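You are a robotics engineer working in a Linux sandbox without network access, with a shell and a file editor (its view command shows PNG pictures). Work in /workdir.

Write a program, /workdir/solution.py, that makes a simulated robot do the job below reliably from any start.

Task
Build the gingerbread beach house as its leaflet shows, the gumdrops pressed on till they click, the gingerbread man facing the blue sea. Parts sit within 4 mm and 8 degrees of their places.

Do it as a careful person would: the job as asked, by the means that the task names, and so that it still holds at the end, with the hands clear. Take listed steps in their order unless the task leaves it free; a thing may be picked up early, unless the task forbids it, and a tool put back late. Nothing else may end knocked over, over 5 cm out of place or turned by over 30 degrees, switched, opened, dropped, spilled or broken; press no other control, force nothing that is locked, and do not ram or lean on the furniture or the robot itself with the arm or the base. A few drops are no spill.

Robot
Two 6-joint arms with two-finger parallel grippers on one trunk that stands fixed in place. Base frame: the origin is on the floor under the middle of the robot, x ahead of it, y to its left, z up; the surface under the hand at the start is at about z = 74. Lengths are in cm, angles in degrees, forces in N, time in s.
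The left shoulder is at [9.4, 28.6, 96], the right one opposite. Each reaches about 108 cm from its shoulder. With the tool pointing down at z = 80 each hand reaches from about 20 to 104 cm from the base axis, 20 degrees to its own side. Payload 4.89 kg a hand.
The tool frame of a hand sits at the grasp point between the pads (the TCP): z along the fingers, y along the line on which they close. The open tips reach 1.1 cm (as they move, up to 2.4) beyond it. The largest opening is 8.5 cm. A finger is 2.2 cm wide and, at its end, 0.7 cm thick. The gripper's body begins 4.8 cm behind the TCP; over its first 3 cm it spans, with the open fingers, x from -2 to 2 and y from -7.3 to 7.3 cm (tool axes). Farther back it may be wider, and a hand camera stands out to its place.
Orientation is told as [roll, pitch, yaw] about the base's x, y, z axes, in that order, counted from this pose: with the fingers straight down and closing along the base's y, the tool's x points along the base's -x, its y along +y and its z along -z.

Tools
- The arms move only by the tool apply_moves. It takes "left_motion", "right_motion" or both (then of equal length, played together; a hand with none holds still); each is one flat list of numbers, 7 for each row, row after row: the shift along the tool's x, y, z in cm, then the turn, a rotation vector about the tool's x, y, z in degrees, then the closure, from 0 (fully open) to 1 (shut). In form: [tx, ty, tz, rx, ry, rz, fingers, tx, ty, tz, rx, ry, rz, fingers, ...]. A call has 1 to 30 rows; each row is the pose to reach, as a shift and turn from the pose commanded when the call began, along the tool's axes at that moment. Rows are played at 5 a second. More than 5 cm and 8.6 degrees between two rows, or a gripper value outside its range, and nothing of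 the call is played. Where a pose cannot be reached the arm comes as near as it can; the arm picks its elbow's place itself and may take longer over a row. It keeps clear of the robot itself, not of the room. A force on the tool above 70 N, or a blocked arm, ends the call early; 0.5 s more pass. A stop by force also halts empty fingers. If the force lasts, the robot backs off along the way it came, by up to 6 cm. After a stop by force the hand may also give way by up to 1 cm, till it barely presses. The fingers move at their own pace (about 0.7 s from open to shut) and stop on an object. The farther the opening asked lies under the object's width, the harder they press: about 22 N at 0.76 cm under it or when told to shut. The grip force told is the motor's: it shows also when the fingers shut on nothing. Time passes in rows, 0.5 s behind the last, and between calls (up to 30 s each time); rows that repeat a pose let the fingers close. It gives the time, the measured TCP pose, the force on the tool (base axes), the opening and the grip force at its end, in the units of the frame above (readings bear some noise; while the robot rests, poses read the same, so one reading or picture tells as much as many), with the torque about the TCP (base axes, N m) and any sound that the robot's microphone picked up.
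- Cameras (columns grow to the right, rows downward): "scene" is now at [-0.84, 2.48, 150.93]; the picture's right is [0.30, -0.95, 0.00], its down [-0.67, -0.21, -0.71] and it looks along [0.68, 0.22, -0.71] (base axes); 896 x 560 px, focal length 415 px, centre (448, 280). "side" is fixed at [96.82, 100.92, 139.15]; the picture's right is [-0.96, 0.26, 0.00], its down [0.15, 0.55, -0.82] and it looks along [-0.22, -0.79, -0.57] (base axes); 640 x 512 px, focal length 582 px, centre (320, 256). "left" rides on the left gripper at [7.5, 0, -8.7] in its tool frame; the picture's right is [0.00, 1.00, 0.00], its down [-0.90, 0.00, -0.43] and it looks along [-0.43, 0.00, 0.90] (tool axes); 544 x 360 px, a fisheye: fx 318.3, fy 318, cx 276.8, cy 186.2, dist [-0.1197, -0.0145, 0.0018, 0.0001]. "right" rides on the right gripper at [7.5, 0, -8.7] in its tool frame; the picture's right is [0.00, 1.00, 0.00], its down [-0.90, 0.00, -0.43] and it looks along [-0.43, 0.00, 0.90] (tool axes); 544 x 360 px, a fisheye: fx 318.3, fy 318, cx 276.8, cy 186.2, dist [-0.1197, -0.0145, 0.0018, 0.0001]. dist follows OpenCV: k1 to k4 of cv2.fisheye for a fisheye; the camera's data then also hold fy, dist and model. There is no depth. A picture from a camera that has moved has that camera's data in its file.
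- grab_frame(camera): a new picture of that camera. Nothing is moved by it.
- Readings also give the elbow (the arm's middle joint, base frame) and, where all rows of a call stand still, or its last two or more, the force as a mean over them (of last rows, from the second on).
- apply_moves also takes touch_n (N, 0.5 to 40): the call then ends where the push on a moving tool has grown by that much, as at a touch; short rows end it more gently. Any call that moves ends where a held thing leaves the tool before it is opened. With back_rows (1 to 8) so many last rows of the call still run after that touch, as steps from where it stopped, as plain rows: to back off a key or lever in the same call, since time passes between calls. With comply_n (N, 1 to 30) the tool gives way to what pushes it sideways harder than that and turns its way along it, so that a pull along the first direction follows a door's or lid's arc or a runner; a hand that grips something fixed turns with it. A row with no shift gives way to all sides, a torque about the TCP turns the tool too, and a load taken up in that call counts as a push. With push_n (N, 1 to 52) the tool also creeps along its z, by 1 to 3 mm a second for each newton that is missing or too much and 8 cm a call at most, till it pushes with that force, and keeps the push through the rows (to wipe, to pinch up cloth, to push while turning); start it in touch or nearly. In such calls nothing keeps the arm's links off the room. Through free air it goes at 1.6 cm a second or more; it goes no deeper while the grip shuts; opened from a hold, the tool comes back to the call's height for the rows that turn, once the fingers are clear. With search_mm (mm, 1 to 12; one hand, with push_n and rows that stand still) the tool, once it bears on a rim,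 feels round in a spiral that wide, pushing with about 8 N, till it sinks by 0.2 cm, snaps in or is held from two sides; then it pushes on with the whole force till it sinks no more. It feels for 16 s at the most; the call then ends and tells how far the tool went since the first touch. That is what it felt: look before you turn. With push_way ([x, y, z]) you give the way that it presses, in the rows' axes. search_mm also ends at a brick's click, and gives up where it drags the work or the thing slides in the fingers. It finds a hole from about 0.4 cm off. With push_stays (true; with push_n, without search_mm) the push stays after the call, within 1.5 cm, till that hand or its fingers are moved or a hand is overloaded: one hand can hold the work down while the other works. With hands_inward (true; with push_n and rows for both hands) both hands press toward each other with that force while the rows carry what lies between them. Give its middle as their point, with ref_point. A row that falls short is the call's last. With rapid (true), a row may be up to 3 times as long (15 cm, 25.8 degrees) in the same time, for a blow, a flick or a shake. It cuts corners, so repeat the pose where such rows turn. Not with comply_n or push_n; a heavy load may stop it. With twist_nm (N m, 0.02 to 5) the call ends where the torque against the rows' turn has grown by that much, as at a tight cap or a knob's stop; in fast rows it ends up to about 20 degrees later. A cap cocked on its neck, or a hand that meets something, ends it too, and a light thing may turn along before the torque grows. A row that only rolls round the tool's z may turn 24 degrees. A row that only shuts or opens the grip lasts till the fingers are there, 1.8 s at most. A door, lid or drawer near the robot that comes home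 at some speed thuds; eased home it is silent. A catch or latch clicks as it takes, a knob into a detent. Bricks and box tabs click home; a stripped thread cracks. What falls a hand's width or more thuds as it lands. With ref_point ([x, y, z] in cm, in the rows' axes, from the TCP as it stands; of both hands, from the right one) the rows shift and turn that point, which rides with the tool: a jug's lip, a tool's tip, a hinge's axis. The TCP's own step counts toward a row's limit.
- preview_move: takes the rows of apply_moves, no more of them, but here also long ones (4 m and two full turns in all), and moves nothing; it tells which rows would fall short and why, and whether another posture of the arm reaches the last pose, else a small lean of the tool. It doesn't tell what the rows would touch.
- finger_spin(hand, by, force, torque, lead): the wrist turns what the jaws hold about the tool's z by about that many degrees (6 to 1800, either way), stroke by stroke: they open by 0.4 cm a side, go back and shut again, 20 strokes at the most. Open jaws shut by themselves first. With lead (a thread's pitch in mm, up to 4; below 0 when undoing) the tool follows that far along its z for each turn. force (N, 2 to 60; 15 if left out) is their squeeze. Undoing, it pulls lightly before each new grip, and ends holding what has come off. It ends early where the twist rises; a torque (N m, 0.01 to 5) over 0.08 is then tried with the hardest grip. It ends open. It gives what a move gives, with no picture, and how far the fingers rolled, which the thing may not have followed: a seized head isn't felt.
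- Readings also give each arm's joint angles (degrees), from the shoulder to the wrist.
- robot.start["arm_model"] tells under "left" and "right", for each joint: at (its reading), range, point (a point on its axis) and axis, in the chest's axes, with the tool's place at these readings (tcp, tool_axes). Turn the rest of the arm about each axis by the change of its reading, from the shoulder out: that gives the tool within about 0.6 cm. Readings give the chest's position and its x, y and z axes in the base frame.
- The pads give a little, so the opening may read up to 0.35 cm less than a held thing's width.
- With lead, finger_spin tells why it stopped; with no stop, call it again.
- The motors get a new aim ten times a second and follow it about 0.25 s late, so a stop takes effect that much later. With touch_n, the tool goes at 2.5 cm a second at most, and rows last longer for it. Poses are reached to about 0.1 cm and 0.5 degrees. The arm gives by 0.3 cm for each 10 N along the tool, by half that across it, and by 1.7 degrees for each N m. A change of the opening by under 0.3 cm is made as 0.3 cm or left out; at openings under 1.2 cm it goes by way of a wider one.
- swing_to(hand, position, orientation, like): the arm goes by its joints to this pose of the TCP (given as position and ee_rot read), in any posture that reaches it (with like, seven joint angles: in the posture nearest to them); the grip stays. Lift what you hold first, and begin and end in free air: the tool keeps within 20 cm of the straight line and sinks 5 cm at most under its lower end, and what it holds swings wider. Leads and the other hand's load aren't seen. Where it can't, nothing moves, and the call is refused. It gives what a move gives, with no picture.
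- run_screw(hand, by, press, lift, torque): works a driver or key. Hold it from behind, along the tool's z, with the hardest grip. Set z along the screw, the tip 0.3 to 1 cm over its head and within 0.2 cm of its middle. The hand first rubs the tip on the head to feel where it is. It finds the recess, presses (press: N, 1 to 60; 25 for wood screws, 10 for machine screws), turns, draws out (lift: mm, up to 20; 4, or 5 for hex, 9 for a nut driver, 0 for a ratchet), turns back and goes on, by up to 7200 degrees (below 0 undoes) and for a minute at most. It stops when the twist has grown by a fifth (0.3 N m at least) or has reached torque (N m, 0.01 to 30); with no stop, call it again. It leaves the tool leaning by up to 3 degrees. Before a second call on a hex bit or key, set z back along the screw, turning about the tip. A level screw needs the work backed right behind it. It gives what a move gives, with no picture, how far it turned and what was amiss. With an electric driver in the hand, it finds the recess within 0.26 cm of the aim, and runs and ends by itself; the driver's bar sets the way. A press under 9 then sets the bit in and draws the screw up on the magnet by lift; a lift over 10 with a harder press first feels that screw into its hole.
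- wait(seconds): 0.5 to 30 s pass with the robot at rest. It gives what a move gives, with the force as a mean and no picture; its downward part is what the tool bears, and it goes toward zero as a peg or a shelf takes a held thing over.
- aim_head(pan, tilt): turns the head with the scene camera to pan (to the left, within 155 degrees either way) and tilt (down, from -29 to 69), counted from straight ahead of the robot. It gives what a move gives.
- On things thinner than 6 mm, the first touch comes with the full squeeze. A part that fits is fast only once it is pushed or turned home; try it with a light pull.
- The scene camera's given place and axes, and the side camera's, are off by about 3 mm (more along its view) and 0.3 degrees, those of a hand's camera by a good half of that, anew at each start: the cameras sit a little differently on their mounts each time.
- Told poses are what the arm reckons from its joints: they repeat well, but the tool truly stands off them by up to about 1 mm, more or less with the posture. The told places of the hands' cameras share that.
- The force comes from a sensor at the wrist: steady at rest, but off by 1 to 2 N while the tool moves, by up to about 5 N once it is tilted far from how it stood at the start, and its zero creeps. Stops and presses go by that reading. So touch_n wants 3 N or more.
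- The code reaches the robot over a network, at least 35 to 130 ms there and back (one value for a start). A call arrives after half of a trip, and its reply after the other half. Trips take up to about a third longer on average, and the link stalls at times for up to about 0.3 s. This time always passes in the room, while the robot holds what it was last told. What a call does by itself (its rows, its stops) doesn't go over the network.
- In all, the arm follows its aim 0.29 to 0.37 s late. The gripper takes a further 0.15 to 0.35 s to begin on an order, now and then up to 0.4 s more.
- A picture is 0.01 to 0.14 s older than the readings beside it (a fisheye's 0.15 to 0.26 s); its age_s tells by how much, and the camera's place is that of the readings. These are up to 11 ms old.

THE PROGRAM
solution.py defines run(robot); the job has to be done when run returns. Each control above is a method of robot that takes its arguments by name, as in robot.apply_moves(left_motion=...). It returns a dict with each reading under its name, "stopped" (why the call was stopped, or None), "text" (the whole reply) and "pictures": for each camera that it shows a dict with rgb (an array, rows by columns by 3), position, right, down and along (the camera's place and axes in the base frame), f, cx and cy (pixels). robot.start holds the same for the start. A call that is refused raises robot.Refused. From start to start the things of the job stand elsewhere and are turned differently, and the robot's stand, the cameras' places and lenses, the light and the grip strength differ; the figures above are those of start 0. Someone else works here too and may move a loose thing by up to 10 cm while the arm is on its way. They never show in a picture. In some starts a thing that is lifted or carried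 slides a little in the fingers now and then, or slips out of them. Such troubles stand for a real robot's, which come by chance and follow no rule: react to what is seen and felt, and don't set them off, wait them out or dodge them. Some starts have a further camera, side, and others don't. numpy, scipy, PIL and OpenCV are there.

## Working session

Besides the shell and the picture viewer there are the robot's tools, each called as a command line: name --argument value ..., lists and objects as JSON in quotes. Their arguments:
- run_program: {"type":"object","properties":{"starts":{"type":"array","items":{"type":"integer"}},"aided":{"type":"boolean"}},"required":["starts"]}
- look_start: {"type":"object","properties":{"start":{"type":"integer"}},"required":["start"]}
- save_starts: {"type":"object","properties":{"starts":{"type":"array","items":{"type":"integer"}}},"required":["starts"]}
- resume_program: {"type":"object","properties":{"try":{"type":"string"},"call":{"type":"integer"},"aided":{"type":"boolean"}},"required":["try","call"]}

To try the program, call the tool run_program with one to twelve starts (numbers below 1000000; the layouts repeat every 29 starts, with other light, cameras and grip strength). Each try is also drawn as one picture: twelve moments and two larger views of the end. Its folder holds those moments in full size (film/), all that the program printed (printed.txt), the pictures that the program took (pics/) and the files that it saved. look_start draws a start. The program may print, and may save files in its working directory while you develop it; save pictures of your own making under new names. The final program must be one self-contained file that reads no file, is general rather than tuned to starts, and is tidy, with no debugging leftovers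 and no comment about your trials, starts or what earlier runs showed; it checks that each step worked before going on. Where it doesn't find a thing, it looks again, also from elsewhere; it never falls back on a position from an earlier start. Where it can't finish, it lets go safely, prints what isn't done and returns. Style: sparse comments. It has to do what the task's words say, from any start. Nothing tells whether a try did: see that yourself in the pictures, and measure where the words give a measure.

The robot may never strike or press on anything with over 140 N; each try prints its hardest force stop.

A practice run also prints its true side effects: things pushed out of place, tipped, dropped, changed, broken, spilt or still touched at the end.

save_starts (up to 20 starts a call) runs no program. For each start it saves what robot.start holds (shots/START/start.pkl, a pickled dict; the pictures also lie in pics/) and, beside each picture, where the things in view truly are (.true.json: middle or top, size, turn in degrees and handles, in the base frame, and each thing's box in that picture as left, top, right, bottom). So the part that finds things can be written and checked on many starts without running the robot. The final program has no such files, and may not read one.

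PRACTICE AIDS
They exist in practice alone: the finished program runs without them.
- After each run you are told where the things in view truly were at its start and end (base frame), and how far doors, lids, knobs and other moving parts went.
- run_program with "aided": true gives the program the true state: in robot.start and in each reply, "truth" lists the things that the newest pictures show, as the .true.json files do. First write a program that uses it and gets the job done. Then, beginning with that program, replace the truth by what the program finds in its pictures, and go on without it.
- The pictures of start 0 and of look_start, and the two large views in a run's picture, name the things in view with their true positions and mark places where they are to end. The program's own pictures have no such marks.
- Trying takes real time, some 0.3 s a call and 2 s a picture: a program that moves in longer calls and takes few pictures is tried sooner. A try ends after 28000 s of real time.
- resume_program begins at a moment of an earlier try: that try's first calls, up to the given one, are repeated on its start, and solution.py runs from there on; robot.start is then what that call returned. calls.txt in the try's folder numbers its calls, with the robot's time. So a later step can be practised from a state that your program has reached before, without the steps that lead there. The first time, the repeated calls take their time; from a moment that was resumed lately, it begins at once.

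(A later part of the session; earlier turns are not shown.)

```bash
cd /workdir && cat src/20_motion.py
```

```text
# ---------------------------------------------------------------- arm and gripper

SHOULDER = np.array([6.0, 42.0, 96.0])
REACH = 81.2
FULL_OPENING = 8.5


def wrist_links(pose):
    """The left arm's swivel, and its wrist's middle and the link before it as seen from the shoulder."""
    z = pose[:3, 2]
    wrist = pose[:3, 3] - 24.21 * z - SHOULDER
    swivel = np.arctan2(wrist[1], wrist[0]) + np.arcsin(13.39 / max(np.hypot(*wrist[:2]), 14.0))
    c, s = np.cos(swivel), np.sin(swivel)
    return swivel, wrist, unit(np.array([-z[2] * c, -z[2] * s, z[0] * c + z[1] * s]))


def posture(pose):
    """The left arm's stretch from shoulder to wrist, its swivel and its last joint's angle."""
    swivel, wrist, link = wrist_links(pose)
    rest = wrist - 9.97 * link
    roll = np.arctan2(link @ pose[:3, 1], -link @ pose[:3, 0])
    return np.hypot(rest[0] * np.cos(swivel) + rest[1] * np.sin(swivel), rest[2]), np.degrees(swivel), -np.degrees(roll)


def wrist_room(pose, cloud, level):
    """How far the wrist's housings stay from the points and over the level."""
    swivel, wrist, link = wrist_links(pose)
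    left = np.array([-np.sin(swivel), np.cos(swivel), 0])
    centres = SHOULDER + wrist + np.array([along * link for along in (2, -4, -12)]
                                          + [across * left - 9.97 * link for across in (-2, 5, 10, 16)])
    near = cloud[cloud[:, 2] > centres[:, 2].min() - 8]
    return min(np.linalg.norm(near[:, None] - centres, axis=2).min(initial=99), centres[:, 2].min() - level) - 5.0


def reachable(pose, margin=0.0):
    stretch, _, roll = posture(pose)
    return 30 < stretch < REACH - margin and abs(roll) < 168


def within_reach(pose):
    inward = unit((SHOULDER - pose[:3, 3]) * [1, 1, 0])
    while posture(pose)[0] > REACH:
        pose = shifted(pose, 0.25 * inward)
    return pose


def tool_angles(pose):
    """Yaw, pitch and roll, with the yaw unwound the way the last joint has to go."""
    roll, pitch, yaw = Rotation.from_matrix((pose @ DOWNWARD)[:3, :3]).as_euler("xyz", degrees=True)
    _, swivel, joint = posture(pose)
    return np.array([yaw + 360 * round((swivel + joint - yaw) / 360), pitch, roll])


def between(a, b, step):
    start, end = tool_angles(a), tool_angles(b)
    way = b[:3, 3] - a[:3, 3]
    count = int(max(np.linalg.norm(way) / step, np.linalg.norm(end - start) / 7.0)) + 1
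    return [frame(a[:3, 3] + way * t, *(start + (end - start) * t)) @ DOWNWARD for t in np.arange(1, count + 1) / count]


def tip_depth(opening):
    """How far the fingertips stand beyond the TCP."""
    return np.sqrt(5.75 ** 2 - (opening / 2 - 0.57) ** 2) - 3.3


def gripper_boxes(opening):
    """Boxes round the hand as (x, |y|, z) bounds in the tool frame; the first two are the fingers."""
    tip, gap = tip_depth(opening), opening / 2
    return np.array([
        [(-1.1, gap, tip - 0.6), (1.1, gap + 0.7, tip)],
        [(-1.1, gap, tip - 3.75), (1.1, gap + 1.25, tip - 0.6)],
        [(-1.45, gap, tip - 4.8), (1.45, gap + 2.4, tip - 3.75)],
        [(-1.45, gap, tip - 6.0), (1.45, gap + 3.5, tip - 4.8)],
        [(-1.95, -1, tip - 7.4), (1.95, min(gap + 5.0, 7.7), tip - 6.0)],
        [(-1.95, -1, -10.4), (1.95, min(6.5 + gap / 2, 7.7), tip - 7.4)],
        [(-5.8, -1, -15.0), (3.9, 4.0, -8.2)],
        [(3.9, -1, -12.5), (10.2, 3.0, -7.8)],
        [(-6.5, -1, -31.0), (6.5, 6.5, -15.0)],
    ])


def clearances(pose, opening, cloud):
    """For each of the hand's boxes, its distance from the points; negative where they reach into it."""
    local = (cloud - pose[:3, 3]).astype(np.float32) @ pose[:3, :3].astype(np.float32)
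    x, y, z = local[:, 0], abs(local[:, 1]), local[:, 2]
    near = (y < 9.5) & (x > -8.5) & (x < 12) & (z < 4.5)
    x, y, z = x[near], y[near], z[near]
    rooms = []
    for low, high in gripper_boxes(opening).astype(np.float32):
        slab = (z > low[2] - 2) & (z < high[2] + 2) & (y < high[1] + 2)
        out = np.array([np.maximum(a - v[slab], v[slab] - b) for a, b, v in zip(low, high, (x, y, z))])
        rooms.append((np.linalg.norm(np.maximum(out, 0), axis=0) + np.minimum(out.max(0), 0)).min(initial=2.0))
    return np.array(rooms)


def height_over(pose, opening, level):
    """How far the fingers, and the rest of the hand, stay over a level."""
    boxes = gripper_boxes(opening)
    boxes[:, 0, 1] = -boxes[:, 1, 1]
    lowest = np.minimum(boxes[:, 0] * pose[2, :3], boxes[:, 1] * pose[2, :3]).sum(1) + pose[2, 3] - level
    return lowest[:2].min(), lowest[2:].min()


def fingertips(pose, opening):
    """Points along the edges of both fingertips."""
    ys = np.array([opening / 2, opening / 2 + 0.7])
    return apply(pose, list(itertools.product(np.linspace(-1.1, 1.1, 5), [*ys, *-ys], [tip_depth(opening)])))


class Hand:
    """Moves one tool through absolute poses and keeps its newest readings."""

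    def __init__(self, robot, side):
        self.robot, self.side = robot, side
        self.opening = robot.start[side + "_grip_width"]
        self.heard = ""
        self.read(robot.start)

    def read(self, reply):
        side = self.side
        roll, pitch, yaw = reply[side + "_ee_rot"]
        self.pose = frame(reply[side + "_position"], yaw, pitch, roll) @ DOWNWARD
        self.width = reply[side + "_grip_width"]
        self.stopped = reply["stopped"]
        self.heard += str(reply.get("heard", ""))

    def play(self, poses, **options):
        closure = float(np.clip(1 - self.opening / FULL_OPENING, 0, 1))
        rows = []
        for pose in poses:
            step = inverse(self.pose) @ pose
            rows += [*map(float, step[:3, 3]), *map(float, rotation_vector(step)), closure]
        self.read(self.robot.apply_moves(**{self.side + "_motion": rows}, **options))

    def follow(self, poses, **options):
        """Plays the poses; tells whether it got through them without a stop."""
        for first in range(0, len(poses), 30):
            self.play(poses[first:first + 30], **options)
            if self.stopped:
                return False
        return True

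    def move(self, goal, step=4.5, rest=0, **options):
        return self.follow(between(self.pose, goal, step) + [goal] * rest, **options)

    def grip(self, opening):
        self.opening = opening
        self.play([self.pose] * 3)

    def push_down(self, force):
        self.play([self.pose] * 5, push_n=force, push_way=[float(x) for x in -self.pose[2, :3]])

    def holds(self):
        """Whether something keeps the fingers wider than they were sent."""
        return self.width > self.opening + 0.1
```

```bash
cd /workdir && cat src/30_vision.py
```

```text
# ---------------------------------------------------------------- pictures

SAND = np.array([224.0, 194.0, 124.0])


def ramp(value, low, high):
    return np.clip((value - low) / (high - low), 0, 1)


def likeness(rgb, colour):
    """How much (0 to 1) white-balanced pixels look like one of the kit's colours."""
    logs = np.log(rgb + 4)
    warm, yellow = logs[..., 0] - logs[..., 1], logs[..., 1] - logs[..., 2]
    dim = np.log(SAND[0]) - logs.max(-1)
    red = lambda: ramp(warm - yellow / 2, 0.25, 0.5)
    brown = lambda: ramp(warm, 0.22, 0.32) * ramp(yellow, 0.33, 0.5) * (1 - red())
    white = lambda: ramp(yellow, 0.29, 0.2) * ramp(abs(warm), 0.22, 0.12) * ramp(dim, 1.2, 0.9)
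    green = lambda: ramp(warm, -0.4, -0.6) * ramp(yellow, 0.25, 0.4)
    classes = {
        "red": red, "brown": brown, "white": white, "green": green,
        "blue": lambda: ramp(warm, -0.15, -0.35) * ramp(yellow, 0.22, 0.1),
        "yellow": lambda: ramp(yellow - 2 * warm, 0.35, 0.6) * ramp(warm, -0.05, 0.08) * ramp(yellow, 0.65, 0.85),
        "mat": lambda: ramp(warm, -0.08, -0.18) * ramp(yellow, 0.15, 0.25) * (1 - green()),
        "sand": lambda: ramp(abs(warm - 0.14), 0.13, 0.07) * ramp(abs(yellow - 0.42), 0.22, 0.14) * ramp(dim, 0.8, 0.5),
        "dark": lambda: ramp(warm, 0.0, 0.12) * ramp(yellow - dim / 4, 0.3, 0.15) * ramp(dim, 0.35, 0.6) * (1 - red()),
        "shade": lambda: ramp(dim, 0.0, 1.6),
        "candy": lambda: ramp(warm, -0.18, -0.08) * ramp(yellow - np.maximum(warm, 0) / 4, 0.29, 0.2) * ramp(dim, 1.6, 1.3),
        "mint": lambda: np.maximum(green(), ramp(dim, 0.45, 0.3) * ramp(warm, 0.1, 0.04) * ramp(yellow, -0.05, 0.03)),
        "iced": lambda: np.maximum(brown(), ramp(warm, -0.1, 0.0) * ramp(yellow - 1.4 * warm, 0.2, 0.12) * (1 - red())),
        "bark": lambda: ramp(warm, 0.14, 0.22) * ramp(yellow, 0.36, 0.48) * (1 - red()),
    }
    return classes[colour]().astype(np.float32)


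class View:
    """A picture with its camera; usable marks the pixels that show the room."""

    def __init__(self, shot, balance=1.0):
        self.shot = shot
        self.rgb = (shot["rgb"] * balance).astype(np.float32)
        self.told = frame(shot["position"])
        self.told[:3, :3] = Rotation.from_matrix(np.c_[shot["right"], shot["down"], shot["along"]]).as_matrix()
        self.pose = self.told
        rows, columns = np.indices(self.rgb.shape[:2])
        self.usable = np.ones(rows.shape, np.uint8)
        if "dist" in shot:
            self.usable[np.hypot(columns - shot["cx"], rows - shot["cy"]) > 0.87 * shot["f"]] = 0
        self.maps = {}

    @property
    def eye(self):
        return self.pose[:3, 3]

    def project(self, points):
        shot = self.shot
        local = (points - self.eye) @ self.pose[:3, :3]
        radius = np.maximum(np.hypot(local[..., 0], local[..., 1]), 1e-9)
        angle = np.minimum(np.arctan2(radius, local[..., 2]), 1.4)
        if "dist" in shot:
            reach = angle * np.polyval([*shot["dist"][::-1], 1.0], angle ** 2)
        else:
            reach = np.tan(angle)
        focal = [shot["f"], shot.get("fy", shot["f"])]
        return (local[..., :2] * (reach / radius)[..., None] * focal + [shot["cx"], shot["cy"]]).astype(np.float32)

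    def map(self, colour):
        if colour not in self.maps:
            self.maps[colour] = likeness(self.rgb, colour)
        return self.maps[colour]

    def hide(self, points):
        """Marks what lies behind a convex body as unusable."""
        hull = cv2.convexHull(np.round(self.project(points)).astype(np.int32))
        cv2.fillConvexPoly(self.usable, hull, 0)
        cv2.polylines(self.usable, [hull], True, 0, 5)

    def hide_fingers(self, pose, opening):
        for low, high in gripper_boxes(opening)[:5]:
            corners = np.array(list(itertools.product(*(np.linspace(a, b, 3) for a, b in zip(low, high)))))
            corners[:, 1] = np.maximum(corners[:, 1], 0)
            for side in (1, -1):
                self.hide(apply(pose, corners * [1, side, 1]))


def pick(image, pixels):
    """Samples an image at an array of pixel places; zero outside."""
    pixels = pixels if pixels.ndim == 3 else pixels[:, None]
    return cv2.remap(image, pixels[..., 0], pixels[..., 1], cv2.INTER_LINEAR)


def edge_offsets(view, shapes, pose, reach, floor=0.0):
    """Finds the shapes' outlines, above the height floor, within reach (cm) of where they should be.

    Gives the outline points, their outward directions across the line of sight, how far out
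    the edge was found, that figure's weight (zero where no edge was found), and whether the
    point tells nothing because both its sides have the shape's colour.
    """
    eye = apply(inverse(pose), view.eye)
    pixel = np.linalg.norm(eye) / view.shot["f"]
    gap = 4
    count = int(reach / pixel * 2) + gap + 2
    steps = np.arange(-count, count + 1) * pixel / 2
    found = [(np.zeros((0, 3)), np.zeros((0, 3)), np.zeros(0), np.zeros(0), np.zeros(0, bool))]
    for shape in shapes:
        points, along, out = shape.contour(eye, max(0.18, 2.5 * pixel))
        across = unit(np.cross(along, points - eye))
        across *= np.sign((across * out).sum(1))[:, None]
        points, along, across = apply(pose, points), along @ pose[:3, :3].T, across @ pose[:3, :3].T
        if not len(points):
            continue
        lines = points[:, None] + across[:, None] * steps[:, None]
        pixels = [view.project(lines + side * 0.8 * pixel * along[:, None]) for side in (0, -1, 1)]
        rgb = sum(pick(view.rgb, p) for p in pixels) / 3
        usable = ndimage.minimum_filter1d(pick(view.usable, pixels[0]), 2 * gap + 1, axis=1)
        change = np.linalg.norm(ndimage.gaussian_filter1d(rgb, 1.5, axis=1, order=1), axis=2)
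        inside = ndimage.uniform_filter1d(likeness(rgb, shape.colour), 3, axis=1)
        drop = np.maximum(np.roll(inside, gap, 1) - np.roll(inside, -gap, 1), 0) * usable
        peak = (change >= np.roll(change, 1, 1)) & (change >= np.roll(change, -1, 1)) & (abs(steps) <= reach)
        score = peak * drop * np.minimum(change / 4, 1) * np.exp(-(steps / reach) ** 2)
        best, row = np.clip(score.argmax(1), 1, len(steps) - 2), np.arange(len(points))
        left, top, right = (change[row, best + i] for i in (-1, 0, 1))
        offset = steps[best] + pixel / 4 * (left - right) / np.minimum(left - 2 * top + right, -1e-6)
        weight = ramp(drop[row, best] * np.minimum(top / 4, 1), 0.12, 0.5) * (score[row, best] > 0)
        blind = np.minimum(inside[:, count - gap], inside[:, count + gap]) > (2 if shape.colour == "shade" else 0.5)
        seen = (usable[:, count] > 0) & (points[:, 2] > floor)
        found.append([column[seen] for column in (points, across, offset, weight / (0.7 * pixel), blind)])
    return tuple(np.concatenate(column) for column in zip(*found))


def motion_rows(points, across, about):
    """How the offsets change with a twist in the axes of the pose about."""
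    local, across = apply(inverse(about), points), across @ about[:3, :3]
    return np.c_[across, np.cross(local, across)]


def robust_solve(rows, offsets, weights, spread, sofar, tolerance):
    """Least squares that sets outliers aside; sofar + the answer stays within about spread."""
    step = np.zeros(len(spread))
    for widen in (4, 2, 1, 1, 1):
        trust = weights / (1 + ((offsets - rows @ step) / (tolerance * widen)) ** 2)
        system = np.r_[rows * trust[:, None], np.diag(1 / spread)]
        step = np.linalg.lstsq(system, np.r_[offsets * trust, -sofar / spread], rcond=None)[0]
    return step


def freedom(shift, turn):
    return np.r_[np.broadcast_to(shift, 3), np.radians(np.broadcast_to(turn, 3))] + 1e-6


def refine(shapes, pose, views, spread, reach=0.8, axes=None, floor=0.0):
    """Fits a pose to the outlines in the views; gives it and the share of the outline found.

    spread tells how far it may go along and about the axes (those of the base if not given).
    """
    axes = frame(pose[:3, 3]) if axes is None else axes
    total = np.zeros(7)
    for near in (reach, reach, reach / 2, reach / 2, 0.25, 0.16, 0.16):
        near = max(near, 0.16)
        found = [edge_offsets(view, shapes, pose, near, floor) for view in views]
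        points, across, offsets, weights, blind = (np.concatenate(column) for column in zip(*found))
        rows = np.c_[motion_rows(points, across, axes), np.ones(len(points))]
        # The seventh unknown is how much fatter than its model the thing looks.
        step = robust_solve(rows, offsets, weights / 3, np.r_[spread, 0.02], np.r_[total[:6], 0], near / 3)
        pose = axes @ twist(step) @ inverse(axes) @ pose
        total += step
    agree = (weights > 0) / (1 + ((offsets - rows @ step) / 0.1) ** 2)
    return pose, agree.sum() / max(np.maximum(agree, ~blind).sum(), 0.3 * len(agree), 12)


def calibrate(board, views):
    """Fits the board's pose and the camera's true seat on the hand to the board's holes."""
    fix, total = np.eye(4), np.zeros(12)
    spread = np.r_[freedom(3, (0.15, 0.15, 10)), freedom(0.25, 0.25)]
    for near in (0.7, 0.7, 0.4, 0.25, 0.16, 0.16):
        found = []
        for view in views:
            view.pose = view.told @ fix
            points, across, offsets, weights, _ = edge_offsets(view, BOARD.openings, board, near)
            rows = np.c_[motion_rows(points, across, board), -motion_rows(points, across, view.pose)]
            found.append((np.c_[rows, np.ones(len(rows))], offsets, weights))
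        rows, offsets, weights = (np.concatenate(column) for column in zip(*found))
        step = robust_solve(rows, offsets, weights / 3, np.r_[spread, 0.05], np.r_[total, 0], near / 2)
        board, fix = board @ twist(step[:6]), fix @ twist(step[6:12])
        total += step[:12]
    for view in views:
        view.pose = view.told @ fix
    return board, fix, np.mean((weights > 0) & (abs(offsets - rows @ step) < 0.09))


class Slices:
    """Level cuts through the room round a place: how much of each colour the views agree on."""

    def __init__(self, views, centre, length, width, cell=0.25):
        self.views, self.centre, self.cell = views, centre, cell
        x, y = np.meshgrid(np.arange(-length / 2, length / 2, cell), np.arange(-width / 2, width / 2, cell))
        self.points = apply(centre, np.dstack([x, y, np.zeros_like(x)]))
        self.free = np.ones(x.shape, np.uint8)
        self.cuts = {}

    def cut(self, colour, height):
        key = colour, round(height, 1)
        if key not in self.cuts:
            points = self.points * [1, 1, 0] + key[1] * UP
            total, weights = np.zeros((2, *self.free.shape), np.float32)
            for view in self.views:
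                pixels = view.project(points)
                weight = pick(view.usable, pixels) * (30 / np.linalg.norm(points - view.eye, axis=2)) ** 4
                total += weight * pick(view.map(colour), pixels)
                weights += weight
            self.cuts[key] = total / (weights + 0.02 * weights.max() + 1e-9)
        return self.cuts[key]

    def exclude(self, points, margin=0.6):
        corner = apply(inverse(self.centre), self.points[0, 0])
        cells = np.round((apply(inverse(self.centre), points) - corner)[:, :2] / self.cell).astype(np.int32)
        hull = cv2.convexHull(cells)
        cv2.fillConvexPoly(self.free, hull, 0)
        cv2.polylines(self.free, [hull], True, 0, int(2 * margin / self.cell) + 1)

    def stencils(self, kind, rest, heights):
        """For each cut and colour: where the part at rest should show, and a rim where it should not."""
        half = int((np.linalg.norm(apply(rest, kind.cloud)[:, :2], axis=1).max() + 1.5) / self.cell)
        clouds = [(solid.colour, apply(rest, solid.surface(0.6 * self.cell))) for solid in kind.solids]
        for height in heights:
            masks = {}
            for colour, cloud in clouds:
                cells = np.round(cloud[abs(cloud[:, 2] - height) < 0.15, :2] / self.cell).astype(int) + half
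                if len(cells):
                    masks.setdefault(colour, np.zeros((2 * half + 1,) * 2, bool))[cells[:, 1], cells[:, 0]] = True
            for colour, mask in masks.items():
                mask = ndimage.binary_fill_holes(mask)
                distance = ndimage.distance_transform_edt(~mask) * self.cell
                rim = (distance > 0.2) & (distance < 1.0)
                yield colour, height, (mask / mask.sum() - rim / rim.sum()).astype(np.float32)

    def find(self, kind, rest, count=1):
        """The best matches (score, pose) of a part that rests so, tried at all turns."""
        standing = rest[2, 2] > 0.5
        heights = rest[2, 3] + np.array(kind.cuts) if standing else [apply(rest, kind.middle)[2]]
        stencils = list(self.stencils(kind, rest, heights))
        half = len(stencils[0][2]) // 2
        best, turns = np.zeros((2, *self.free.shape))
        for yaw in np.arange(0, 360 / (kind.symmetry or 72) if standing else 360, 5.0):
            turn = cv2.getRotationMatrix2D((half, half), -yaw, 1)
            score = self.free * np.mean([
                cv2.filter2D(self.cut(colour, height) ** 2, -1, cv2.warpAffine(stencil, turn, stencil.shape),
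                             borderType=cv2.BORDER_CONSTANT) for colour, height, stencil in stencils], axis=0)
            turns[score > best] = yaw
            best = np.maximum(best, score)
        peaks = np.argwhere((best == ndimage.maximum_filter(best, int(3 / self.cell))) & (best > 0.08))
        peaks = sorted(map(tuple, peaks), key=lambda cell: -best[cell])[:count]
        return [(best[cell], frame(self.points[cell] * [1, 1, 0], heading(self.centre) + turns[cell]) @ rest)
                for cell in peaks]

    def mat(self, ground):
        """The corners of the green mat."""
        labels, count = ndimage.label(ndimage.binary_opening(self.cut("mat", ground) > 0.5, iterations=2))
        sizes = np.bincount(labels.ravel())[1:]
        largest = sizes.argmax() + 1
        close = ndimage.distance_transform_edt(labels != largest) * self.cell < 6
        kept = [label for label in np.unique(labels[close]) if label and sizes[label - 1] * self.cell ** 2 > 10]
        return cv2.boxPoints(cv2.minAreaRect(self.points[np.isin(labels, kept), :2].astype(np.float32)))


def nearest_views(views, point, count):
    seeing = [view for view in views if pick(view.usable, view.project(point[None])).all()]
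    return sorted(seeing, key=lambda view: np.linalg.norm(view.eye - point))[:count]


def outside_by(polygon, points):
    """How far points lie outside a convex polygon."""
    along = unit(np.roll(polygon, -1, 0) - polygon)
    normals = along[:, ::-1] * [1, -1]
    normals *= np.sign((normals * (polygon - polygon.mean(0))).sum(1))[:, None]
    return (points[..., :2] @ normals.T - (normals * polygon).sum(1)).max(-1)


def agreement(kind, pose, view, floor):
    return refine(kind.shapes, pose, [view], freedom(0, 0), 0.16, floor=floor)[1]


def settle(kind, pose, views, floor):
    """Fits a roughly known part; one that is in no holder may also lean or lie. Gives pose and share."""
    centre = frame(apply(pose, kind.middle))
    best = refine(kind.shapes, pose, views, freedom((1, 1, 0.5), (0.1, 0.1, 5)), 0.5, centre, floor)
    small = max(kind.top, kind.girth) < 2
    if floor or best[1] < 0.15 or (best[1] > 0.72 and not small):
        return best
    centre = frame(apply(best[0], kind.middle))
    turned = [centre @ frame(yaw=yaw) @ frame(pitch=lean) @ frame(yaw=-yaw) @ inverse(centre) @ best[0]
              for lean in ((35, 90) if small else (14,)) for yaw in range(0, 360, 45)]
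    for reach in (0.6, 0.3):
        fits = [refine(kind.shapes, guess, views, freedom(1, 15), reach, centre) for guess in turned]
        turned = [max(fits, key=lambda fit: fit[1])[0]]
    return fits[0] if fits[0][1] > best[1] + 0.06 else best


def face_forward(pose, views):
    """The man's pose, turned so that his iced side is toward its -y."""
    x, z = np.meshgrid(np.arange(-0.5, 0.51, 0.1), np.arange(1.5, 5.11, 0.1))
    icing = []
    for side in (-1, 1):
        points = apply(pose, np.c_[x.ravel(), np.full(x.size, 0.3 * side), z.ravel()])
        shares = []
        for view in views:
            pixels = view.project(points)
            if unit(view.eye - points[0]) @ pose[:3, 1] * side > 0.3 and pick(view.usable, pixels).all():
                shares.append(np.mean(pick(view.map("brown"), pixels) < 0.6))
        icing.append(np.median(shares) if shares else 0.06)
    log('icing', icing)
    return pose if icing[0] >= icing[1] else pose @ frame(yaw=180)
```

```bash
cd /workdir && cat src/40_plan.py src/50_task.py
```

```text
# ---------------------------------------------------------------- choosing grasps

TILTS = (0, 8, -8, 14, -14, 20, -20, 26, -26, 32, -32, 38, -38, 44, -44, 50, -50, 56, -56)
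SPARE, BACK = 1.2, 3.5
COMFORT = np.array([0.2, 0.7, 0.9, 0.9, 1.2, 1.2, 1.5, 1.5, 1.8])
PAD = np.array(list(itertools.product(np.linspace(-1.1, 1.1, 12), np.linspace(0, 3.7, 38))))


def backed(pose, by):
    return shifted(pose, -by * pose[:3, 2])


def grasp_pose(band, width, yaw, tilt):
    """The tool pose, over a part's origin, whose pads cover the band of heights evenly."""
    sin, cos = np.sin(np.radians(tilt)), np.cos(np.radians(tilt))
    tip = band[0] + 1.1 * abs(sin)
    ahead, heights = PAD[:, 0] * cos - PAD[:, 1] * sin, tip + PAD[:, 0] * sin + PAD[:, 1] * cos
    return frame(yaw=yaw) @ tool((-ahead[heights < band[1]].mean(), 0, tip), 0, tilt) @ frame((0, 0, -tip_depth(width)))


def grasps(kind, pose):
    """All grasps from which a part can be stood upright, as (tool pose in its frame, width)."""
    if pose[2, 2] > 0.6:
        widths = {yaw: kind.widths[None] for yaw in range(0, 360, 15)} if None in kind.widths else kind.widths
        return [(grasp_pose(kind.band, width, yaw, tilt), width) for yaw, width in widths.items() for tilt in TILTS]
    if not kind.flank or pose[2, 2] < -0.6:
        return []
    height, width = kind.flank
    underside = np.degrees(np.arctan2(-pose[2, 1], -pose[2, 0]))
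    if kind.symmetry:
        underside = 90 * np.sign(underside)
    tilts = (58, 64) if kind.top < 3 else (40, 46, 52, 58)
    return [(frame(yaw=underside) @ tool((kind.girth - 0.1, 0, height), 0, tilt) @ frame((1.1, 0, -tip_depth(width)), turn), width)
            for tilt in tilts for turn in (0, 180)]


def end_grasps(kind, pose):
    """Grasps of a short round part that lies on its side, by its two ends."""
    if kind.symmetry or kind.top > 3 or abs(pose[2, 2]) > 0.6:
        return []
    middle, across = apply(pose, kind.middle), np.degrees(np.arctan2(pose[1, 2], pose[0, 2])) + 90
    return [(inverse(pose) @ frame(middle) @ grasp_pose((-0.45, 0.5), kind.top, across + turn, tilt), kind.top)
            for turn in (0, 180) for tilt in TILTS[:7]]


def turns(kind):
    count = kind.symmetry or 24
    return [frame(yaw=360 * i / count) for i in range(count)]


class Site:
    """Rates tool poses near some spots: reach, lean, and room on the way down.

    things and clutter are points to keep clear of; floor gives the ground's height under points.
    """

    def __init__(self, things, clutter, floor, spots, rise):
        cloud = np.concatenate([things, clutter])
        self.cloud = cloud[cKDTree(spots).query(cloud)[0] < 24]
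        self.things, self.floor, self.rise, self.costs = things[::4], floor, rise, {}
        self.ground = floor(things).max()

    def cost(self, pose, opening):
        key = (np.round(pose, 2) + 0.0).tobytes()
        if key not in self.costs:
            self.costs[key] = self.rate(pose, opening)
        return self.costs[key]

    def rate(self, pose, opening):
        top = shifted(pose, self.rise * UP)
        if not (reachable(pose) and reachable(top)) or pose[2, 2] > -0.4:
            return np.inf
        tips = fingertips(pose, opening)
        if (tips[:, 2] < self.floor(tips) - 0.05).any():
            return np.inf
        rooms = np.full(len(COMFORT), 2.0)
        rooms[-1] = min(height_over(pose, opening, self.ground)[1] - 0.5, wrist_room(pose, self.things, self.ground + 4))
        hover = backed(top, BACK)
        for passed in (pose, backed(pose, 2.5), backed(pose, 5), top, backed(top, BACK / 2), hover, shifted(hover, 3 * UP)):
            rooms = np.minimum(rooms, clearances(passed, opening, self.cloud))
            if rooms.min() <= 0.1:
                return np.inf
        stretch, _, roll = posture(top)
        tightness = (np.maximum(1 - rooms / COMFORT, 0) ** 2).max()
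        low_camera = max(-pose[2, 0] - 0.45, 0)
        return (leaning(pose) / 30) ** 2 + 4 * low_camera + 8 * tightness + max(stretch - 78, 0) / 3 + abs(roll) / 200


def best_grasp(options, own, pose, places, here, there):
    """The cheapest (cost, grasp, width, place) that works both where the part is and where it goes."""
    rated = []
    for grasp, width in options:
        if clearances(grasp, width + SPARE, own).min() > 0.08:
            rated.append((here.cost(pose @ grasp, width + SPARE), grasp, width))
    best = (np.inf, None, None, None)
    for cost, grasp, width in sorted(rated, key=lambda entry: entry[0]):
        if cost >= best[0]:
            break
        for place in places:
            total = cost + there.cost(place @ grasp, width + SPARE)
            if total < best[0]:
                best = (total, grasp, width, place)
    return best


# ---------------------------------------------------------------- the workshop: finding and moving things


class Setback(Exception):
    """Something went wrong that a new try may put right."""


class Trouble(Exception):
    """The job cannot go on."""


class Part:
    """A part where it was last seen; below floor it is hidden in its holder or seat."""

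    def __init__(self, kind, pose, share, floor):
        self.kind, self.pose, self.share, self.floor = kind, pose, share, floor
        self.home = pose if floor else None
        self.step, self.lost = None, False

    def cloud(self):
        return apply(self.pose, self.kind.cloud)

    def middle(self):
        return apply(self.pose, self.kind.middle)

    def sunk(self):
        return max(self.floor - self.cloud()[:, 2].min(), 0)


class Workshop:
    """Knows where things are and moves the hand among them."""

    def __init__(self, robot):
        self.robot = robot
        self.hand = Hand(robot, "left")
        self.mount = inverse(self.hand.pose) @ View(robot.start["pictures"]["left"]).told
        self.fix, self.balance = np.eye(4), 1.0
        self.ground = 74.9
        self.board = self.mat = self.held = self.in_hand = None
        self.parts, self.fixed, self.clutter = [], [np.zeros((1, 3))], np.zeros((0, 3))

    def things(self, but=None):
        return np.concatenate(self.fixed + [part.cloud() for part in self.parts if part is not but and not part.lost])

    def floor(self, points):
        return self.ground - MAT * (outside_by(self.mat, points) > 0.1)

    def site(self, but, spots, rise):
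        return Site(self.things(but), self.clutter, self.floor, np.array(spots), rise)

    # ---- moving

    def room_check(self):
        """A test of whether the hand and its load have room at a pose."""
        things, opening = self.things(self.held), max(self.hand.opening, self.hand.width)
        cloud = np.concatenate([things, self.clutter])
        tree = cKDTree(cloud)
        load = apply(self.in_hand, self.held.kind.cloud[::3]) if self.held else np.zeros((0, 3))

        def clear(pose):
            carried = apply(pose, load)
            return (min(height_over(pose, opening, self.ground)) > 1.0 and clearances(pose, opening, cloud).min() > 1.0
                    and wrist_room(pose, things[::4], self.ground + 4) > 0 and (carried[:, 2] > self.ground + 1.5).all()
                    and np.isinf(tree.query(carried, distance_upper_bound=1.5)[0]).all())

        return clear

    def go(self, poses, **options):
        """Follows the poses; any stop is a setback."""
        done = self.hand.follow(poses, **options)
        self.check_hold()
        if not done:
            raise Setback("the hand was stopped on its way")

    def check_hold(self):
        if self.held and not self.hand.holds():
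            part, self.held = self.held, None
            part.pose, part.lost = self.hand.pose @ self.in_hand, True
            raise Setback(f"the {part.kind.name} left the fingers")

    def travel(self, goal):
        """Goes up, across and down, no higher than the things on the way call for."""
        start, clear = self.hand.pose, self.room_check()
        for lift in np.arange(0, 27, 1.5):
            level = min(start[2, 3], goal[2, 3]) + lift
            first, last = (within_reach(shifted(pose, max(level - pose[2, 3], 0) * UP)) for pose in (start, goal))
            if all(clear(within_reach(pose)) for pose in between(first, last, 1.5)):
                break
        rise = between(start, first, 3) if difference(start, first)[0] > 0.01 else []
        self.go(rise + [within_reach(pose) for pose in between(first, last, 4)] + between(last, goal, 2.5) + [goal])

    # ---- looking

    def snap(self):
        view = View(self.robot.grab_frame(camera="left")["pictures"]["left"], self.balance)
        view.pose = view.told @ self.fix
        view.hide_fingers(view.told @ inverse(self.mount), self.hand.width)
        return view

    def look_from(self, pose):
        clear = self.room_check()
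        for _ in range(20):
            pose = within_reach(pose)
            if clear(pose):
                break
            pose = shifted(pose, UP)
        self.travel(pose)
        return self.snap()

    def look_at(self, point, yaw, distance, tilt=0):
        """Takes a picture with the camera aimed at the point."""
        for more in range(0, 22, 3):
            pose = tool((0, 0, 0), yaw, tilt + more * np.sign(np.cos(np.radians(yaw))))
            pose = shifted(pose, point - apply(pose @ self.mount, (0, 0, distance)))
            if reachable(pose, 0.5):
                break
        return self.look_from(pose)

    def beside(self, pose):
        """A pose some way to the side, for a second view of what lies under this one."""
        clear = self.room_check()
        sides = [shifted(pose @ frame((0, y, 0)), 2 * UP) for y in (-8, 8)]
        return min(sides, key=lambda side: (not reachable(side), not clear(side), difference(side, self.hand.pose)[0]))

    def find_board(self):
        """Finds the mat and the board, and calibrates the hand's camera on the board."""
        Hand(self.robot, "right").move(tool((40, -40, 110), 0))
        self.travel(tool((40, 55, 110), 0))
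        scene = Slices([View(self.robot.grab_frame(camera="scene")["pictures"]["scene"])], frame((75, 20, 0)), 100, 120, 0.5)
        self.mat = scene.mat(self.ground)
        scene.free[outside_by(self.mat, scene.points) > 0] = 0
        lying = frame((0, 0, self.ground + BOARD.stand))
        board = scene.find(BOARD, lying)[0][1]
        views = [self.look_at(apply(board, (3.6, -0.8, 0)), yaw, distance, tilt) for yaw, distance, tilt in (
            (100, 24, 0), (55, 23, -10), (5, 23, 0), (-45, 22, -15), (-45, 27, 15), (-100, 23, 0), (-150, 24, -10))]
        sand = apply(board, np.insert(np.mgrid[-3:3:0.5, -3:3:0.5].reshape(2, -1).T, 2, 0, 1))
        self.balance = SAND / np.median([pick(view.rgb, view.project(sand)) for view in views], axis=(0, 1, 2))
        for view in views:
            view.rgb *= self.balance
        board = Slices(views, board, 44, 36).find(BOARD, lying)[0][1]
        board = refine(BOARD.openings, board, views, freedom(1.5, (0, 0, 5)), 1.2)[0]
        self.board, self.fix, share = calibrate(board, views)
        self.ground = self.board[2, 3] - BOARD.stand
        self.fixed = [apply(self.board, BOARD.cloud)]
        log('board', self.board[:3, 3], heading(self.board), self.fix[:3, 3], share)
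        return views

    def scan_mat(self, views=()):
        """Looks the whole mat over from three directions."""
        sides = np.roll(self.mat, -1, 0) - self.mat
        lengths = np.linalg.norm(sides, axis=1)
        long = sides[lengths.argmax()]
        centre = frame((*self.mat.mean(0), self.ground), np.degrees(np.arctan2(long[1], long[0])))
        if centre[0, 1] < 0:
            centre = centre @ frame(yaw=180)
        length, width, views = lengths.max(), lengths.min(), list(views)
        spots = [(0.4, 0.25, 0), (0.35, -0.3, 0), (0.1, -0.1, 0), (-0.25, -0.25, 0)]
        spots += [(x, y, 90) for y, order in ((0.25, 1), (-0.25, -1)) for x in np.linspace(0.4, -0.4, 5)[::order]]
        spots += [(0.42, -0.25, 180), (0.3, 0.25, 180), (0.05, -0.3, 180), (-0.3, -0.35, 180), (-0.35, -0.05, 180), (-0.3, 0.2, 180)]
        for x, y, turn in spots:
            views.append(self.look_at(apply(centre, (x * length, y * width, 0)), (heading(centre) + turn + 180) % 360 - 180, 29))
        return Slices(views, centre, length + 14, width + 14), length, width

    def sightings(self, kind, slices, rests, count):
        """The likeliest parts of a kind in the slices that are not known yet; rests pairs poses with floors."""
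        matches = [(*match, floor) for rest, floor in rests for match in slices.find(kind, rest, count + 3)]
        rated = []
        for score, pose, floor in sorted(matches, key=lambda match: -match[0])[:count + 1 + 2 * len(rests)]:
            views = nearest_views(slices.views, apply(pose, kind.middle), 7)
            if len(views) >= 2:
                pose, share = settle(kind, pose, views, floor)
                rated.append((score * share ** 2, Part(kind, pose, share, floor)))
        log('sightings', kind.name, [(round(float(m), 2), round(float(p.share), 2)) for m, p in rated])
        found = []
        for merit, part in sorted(rated, key=lambda entry: -entry[0]):
            known = [other for other in self.parts + found if other.kind is kind and not other.lost]
            if part.share > 0.5 and all(np.linalg.norm(other.middle() - part.middle()) > 1.2 + kind.girth for other in known):
                found.append(part)
        if kind is MAN:
            for part in found[:count]:
                part.pose = face_forward(part.pose, nearest_views(slices.views, part.middle(), 14))
                part.home = part.pose if part.floor else None
        return found[:count]

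    def as_packed(self, kind):
        return frame((0, 0, self.ground + kind.stand)), 0.0 if kind.holder is None else self.ground + min(HOLDER + 0.15, kind.top + 0.4)

    def survey(self, views):
        """Finds the parts of the kit and what stands round the mat."""
        slices, length, width = self.scan_mat(views)
        self.mat = slices.mat(self.ground)
        slices.free[outside_by(self.mat, slices.points) > 6] = 0
        slices.exclude(self.fixed[0])
        for kind in (DECK, ROOF, PALM, GABLE, WALL, SURFBOARD, TRUNK, MAN, STILT, RIDGE, RED_DROP, GREEN_DROP):
            for part in self.sightings(kind, slices, [self.as_packed(kind)], sum(step.kind is kind for step in STEPS)):
                log('found', kind.name, part.share, unkit(part.pose[:3, 3]), heading(part.pose), leaning(part.pose))
                self.parts.append(part)
                slices.exclude(part.cloud())
                if part.home is not None:
                    self.fixed.append(apply(part.home, kind.holder))
        self.map_clutter(Slices(slices.views, slices.centre, length + 40, width + 40, 1.0), width)

    def map_clutter(self, slices, width):
        """Whatever is not bare table beside and behind the mat counts as tall."""
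        for part in self.parts:
            slices.exclude(part.cloud(), 2.0)
        behind = apply(inverse(slices.centre), slices.points)[..., 1] > 3 - width / 2
        taken = (slices.cut("sand", self.ground - MAT) < 0.45) & (outside_by(self.mat, slices.points) > 1)
        depth = ndimage.distance_transform_edt(ndimage.binary_opening(taken & behind & (slices.free > 0), iterations=2))
        self.clutter = np.concatenate([
            slices.points[(depth >= ring) & (depth < ring + 1.2)] * [1, 1, 0] + (self.ground + height) * UP
            for height in range(0, 33, 2) for ring in [max(1, (height - 6) / 2.5)]])

    def search(self, kind, part=None):
        """Looks for a missing part: round where it last was, then all over the mat."""
        self.hand.opening = FULL_OPENING
        levels = [self.ground - MAT, self.ground, self.board[2, 3]]
        if any(other.kind is DECK and other.step for other in self.parts):
            levels.append(self.board[2, 3] + FLOOR)
        rests = [(shifted(rest, level * UP), 0.0) for rest in kind.rests() for level in levels]
        if kind.holder is not None:
            rests.append(self.as_packed(kind))
        found, views = [], []
        if part:
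            spot = np.array([*part.middle()[:2], self.ground + 1])
            ways = [(70, 0), (15, 10), (-15, -15), (-70, 0), (-125, 0)]
            views = [self.look_at(spot, yaw, 28, tilt) for yaw, tilt in ways[::1 if tool_angles(self.hand.pose)[0] > -30 else -1]]
            found = self.sightings(kind, Slices(views, frame(spot), 44, 44), rests, 1)
        found = found or self.sightings(kind, self.scan_mat(views)[0], rests, 1)
        if not found:
            raise Trouble(f"the {kind.name} is nowhere to be seen")
        if part:
            self.parts.remove(part)
            found[0].home = part.home
        log('refound', kind.name, found[0].share, unkit(found[0].middle()), heading(found[0].pose), leaning(found[0].pose))
        self.parts.append(found[0])
```

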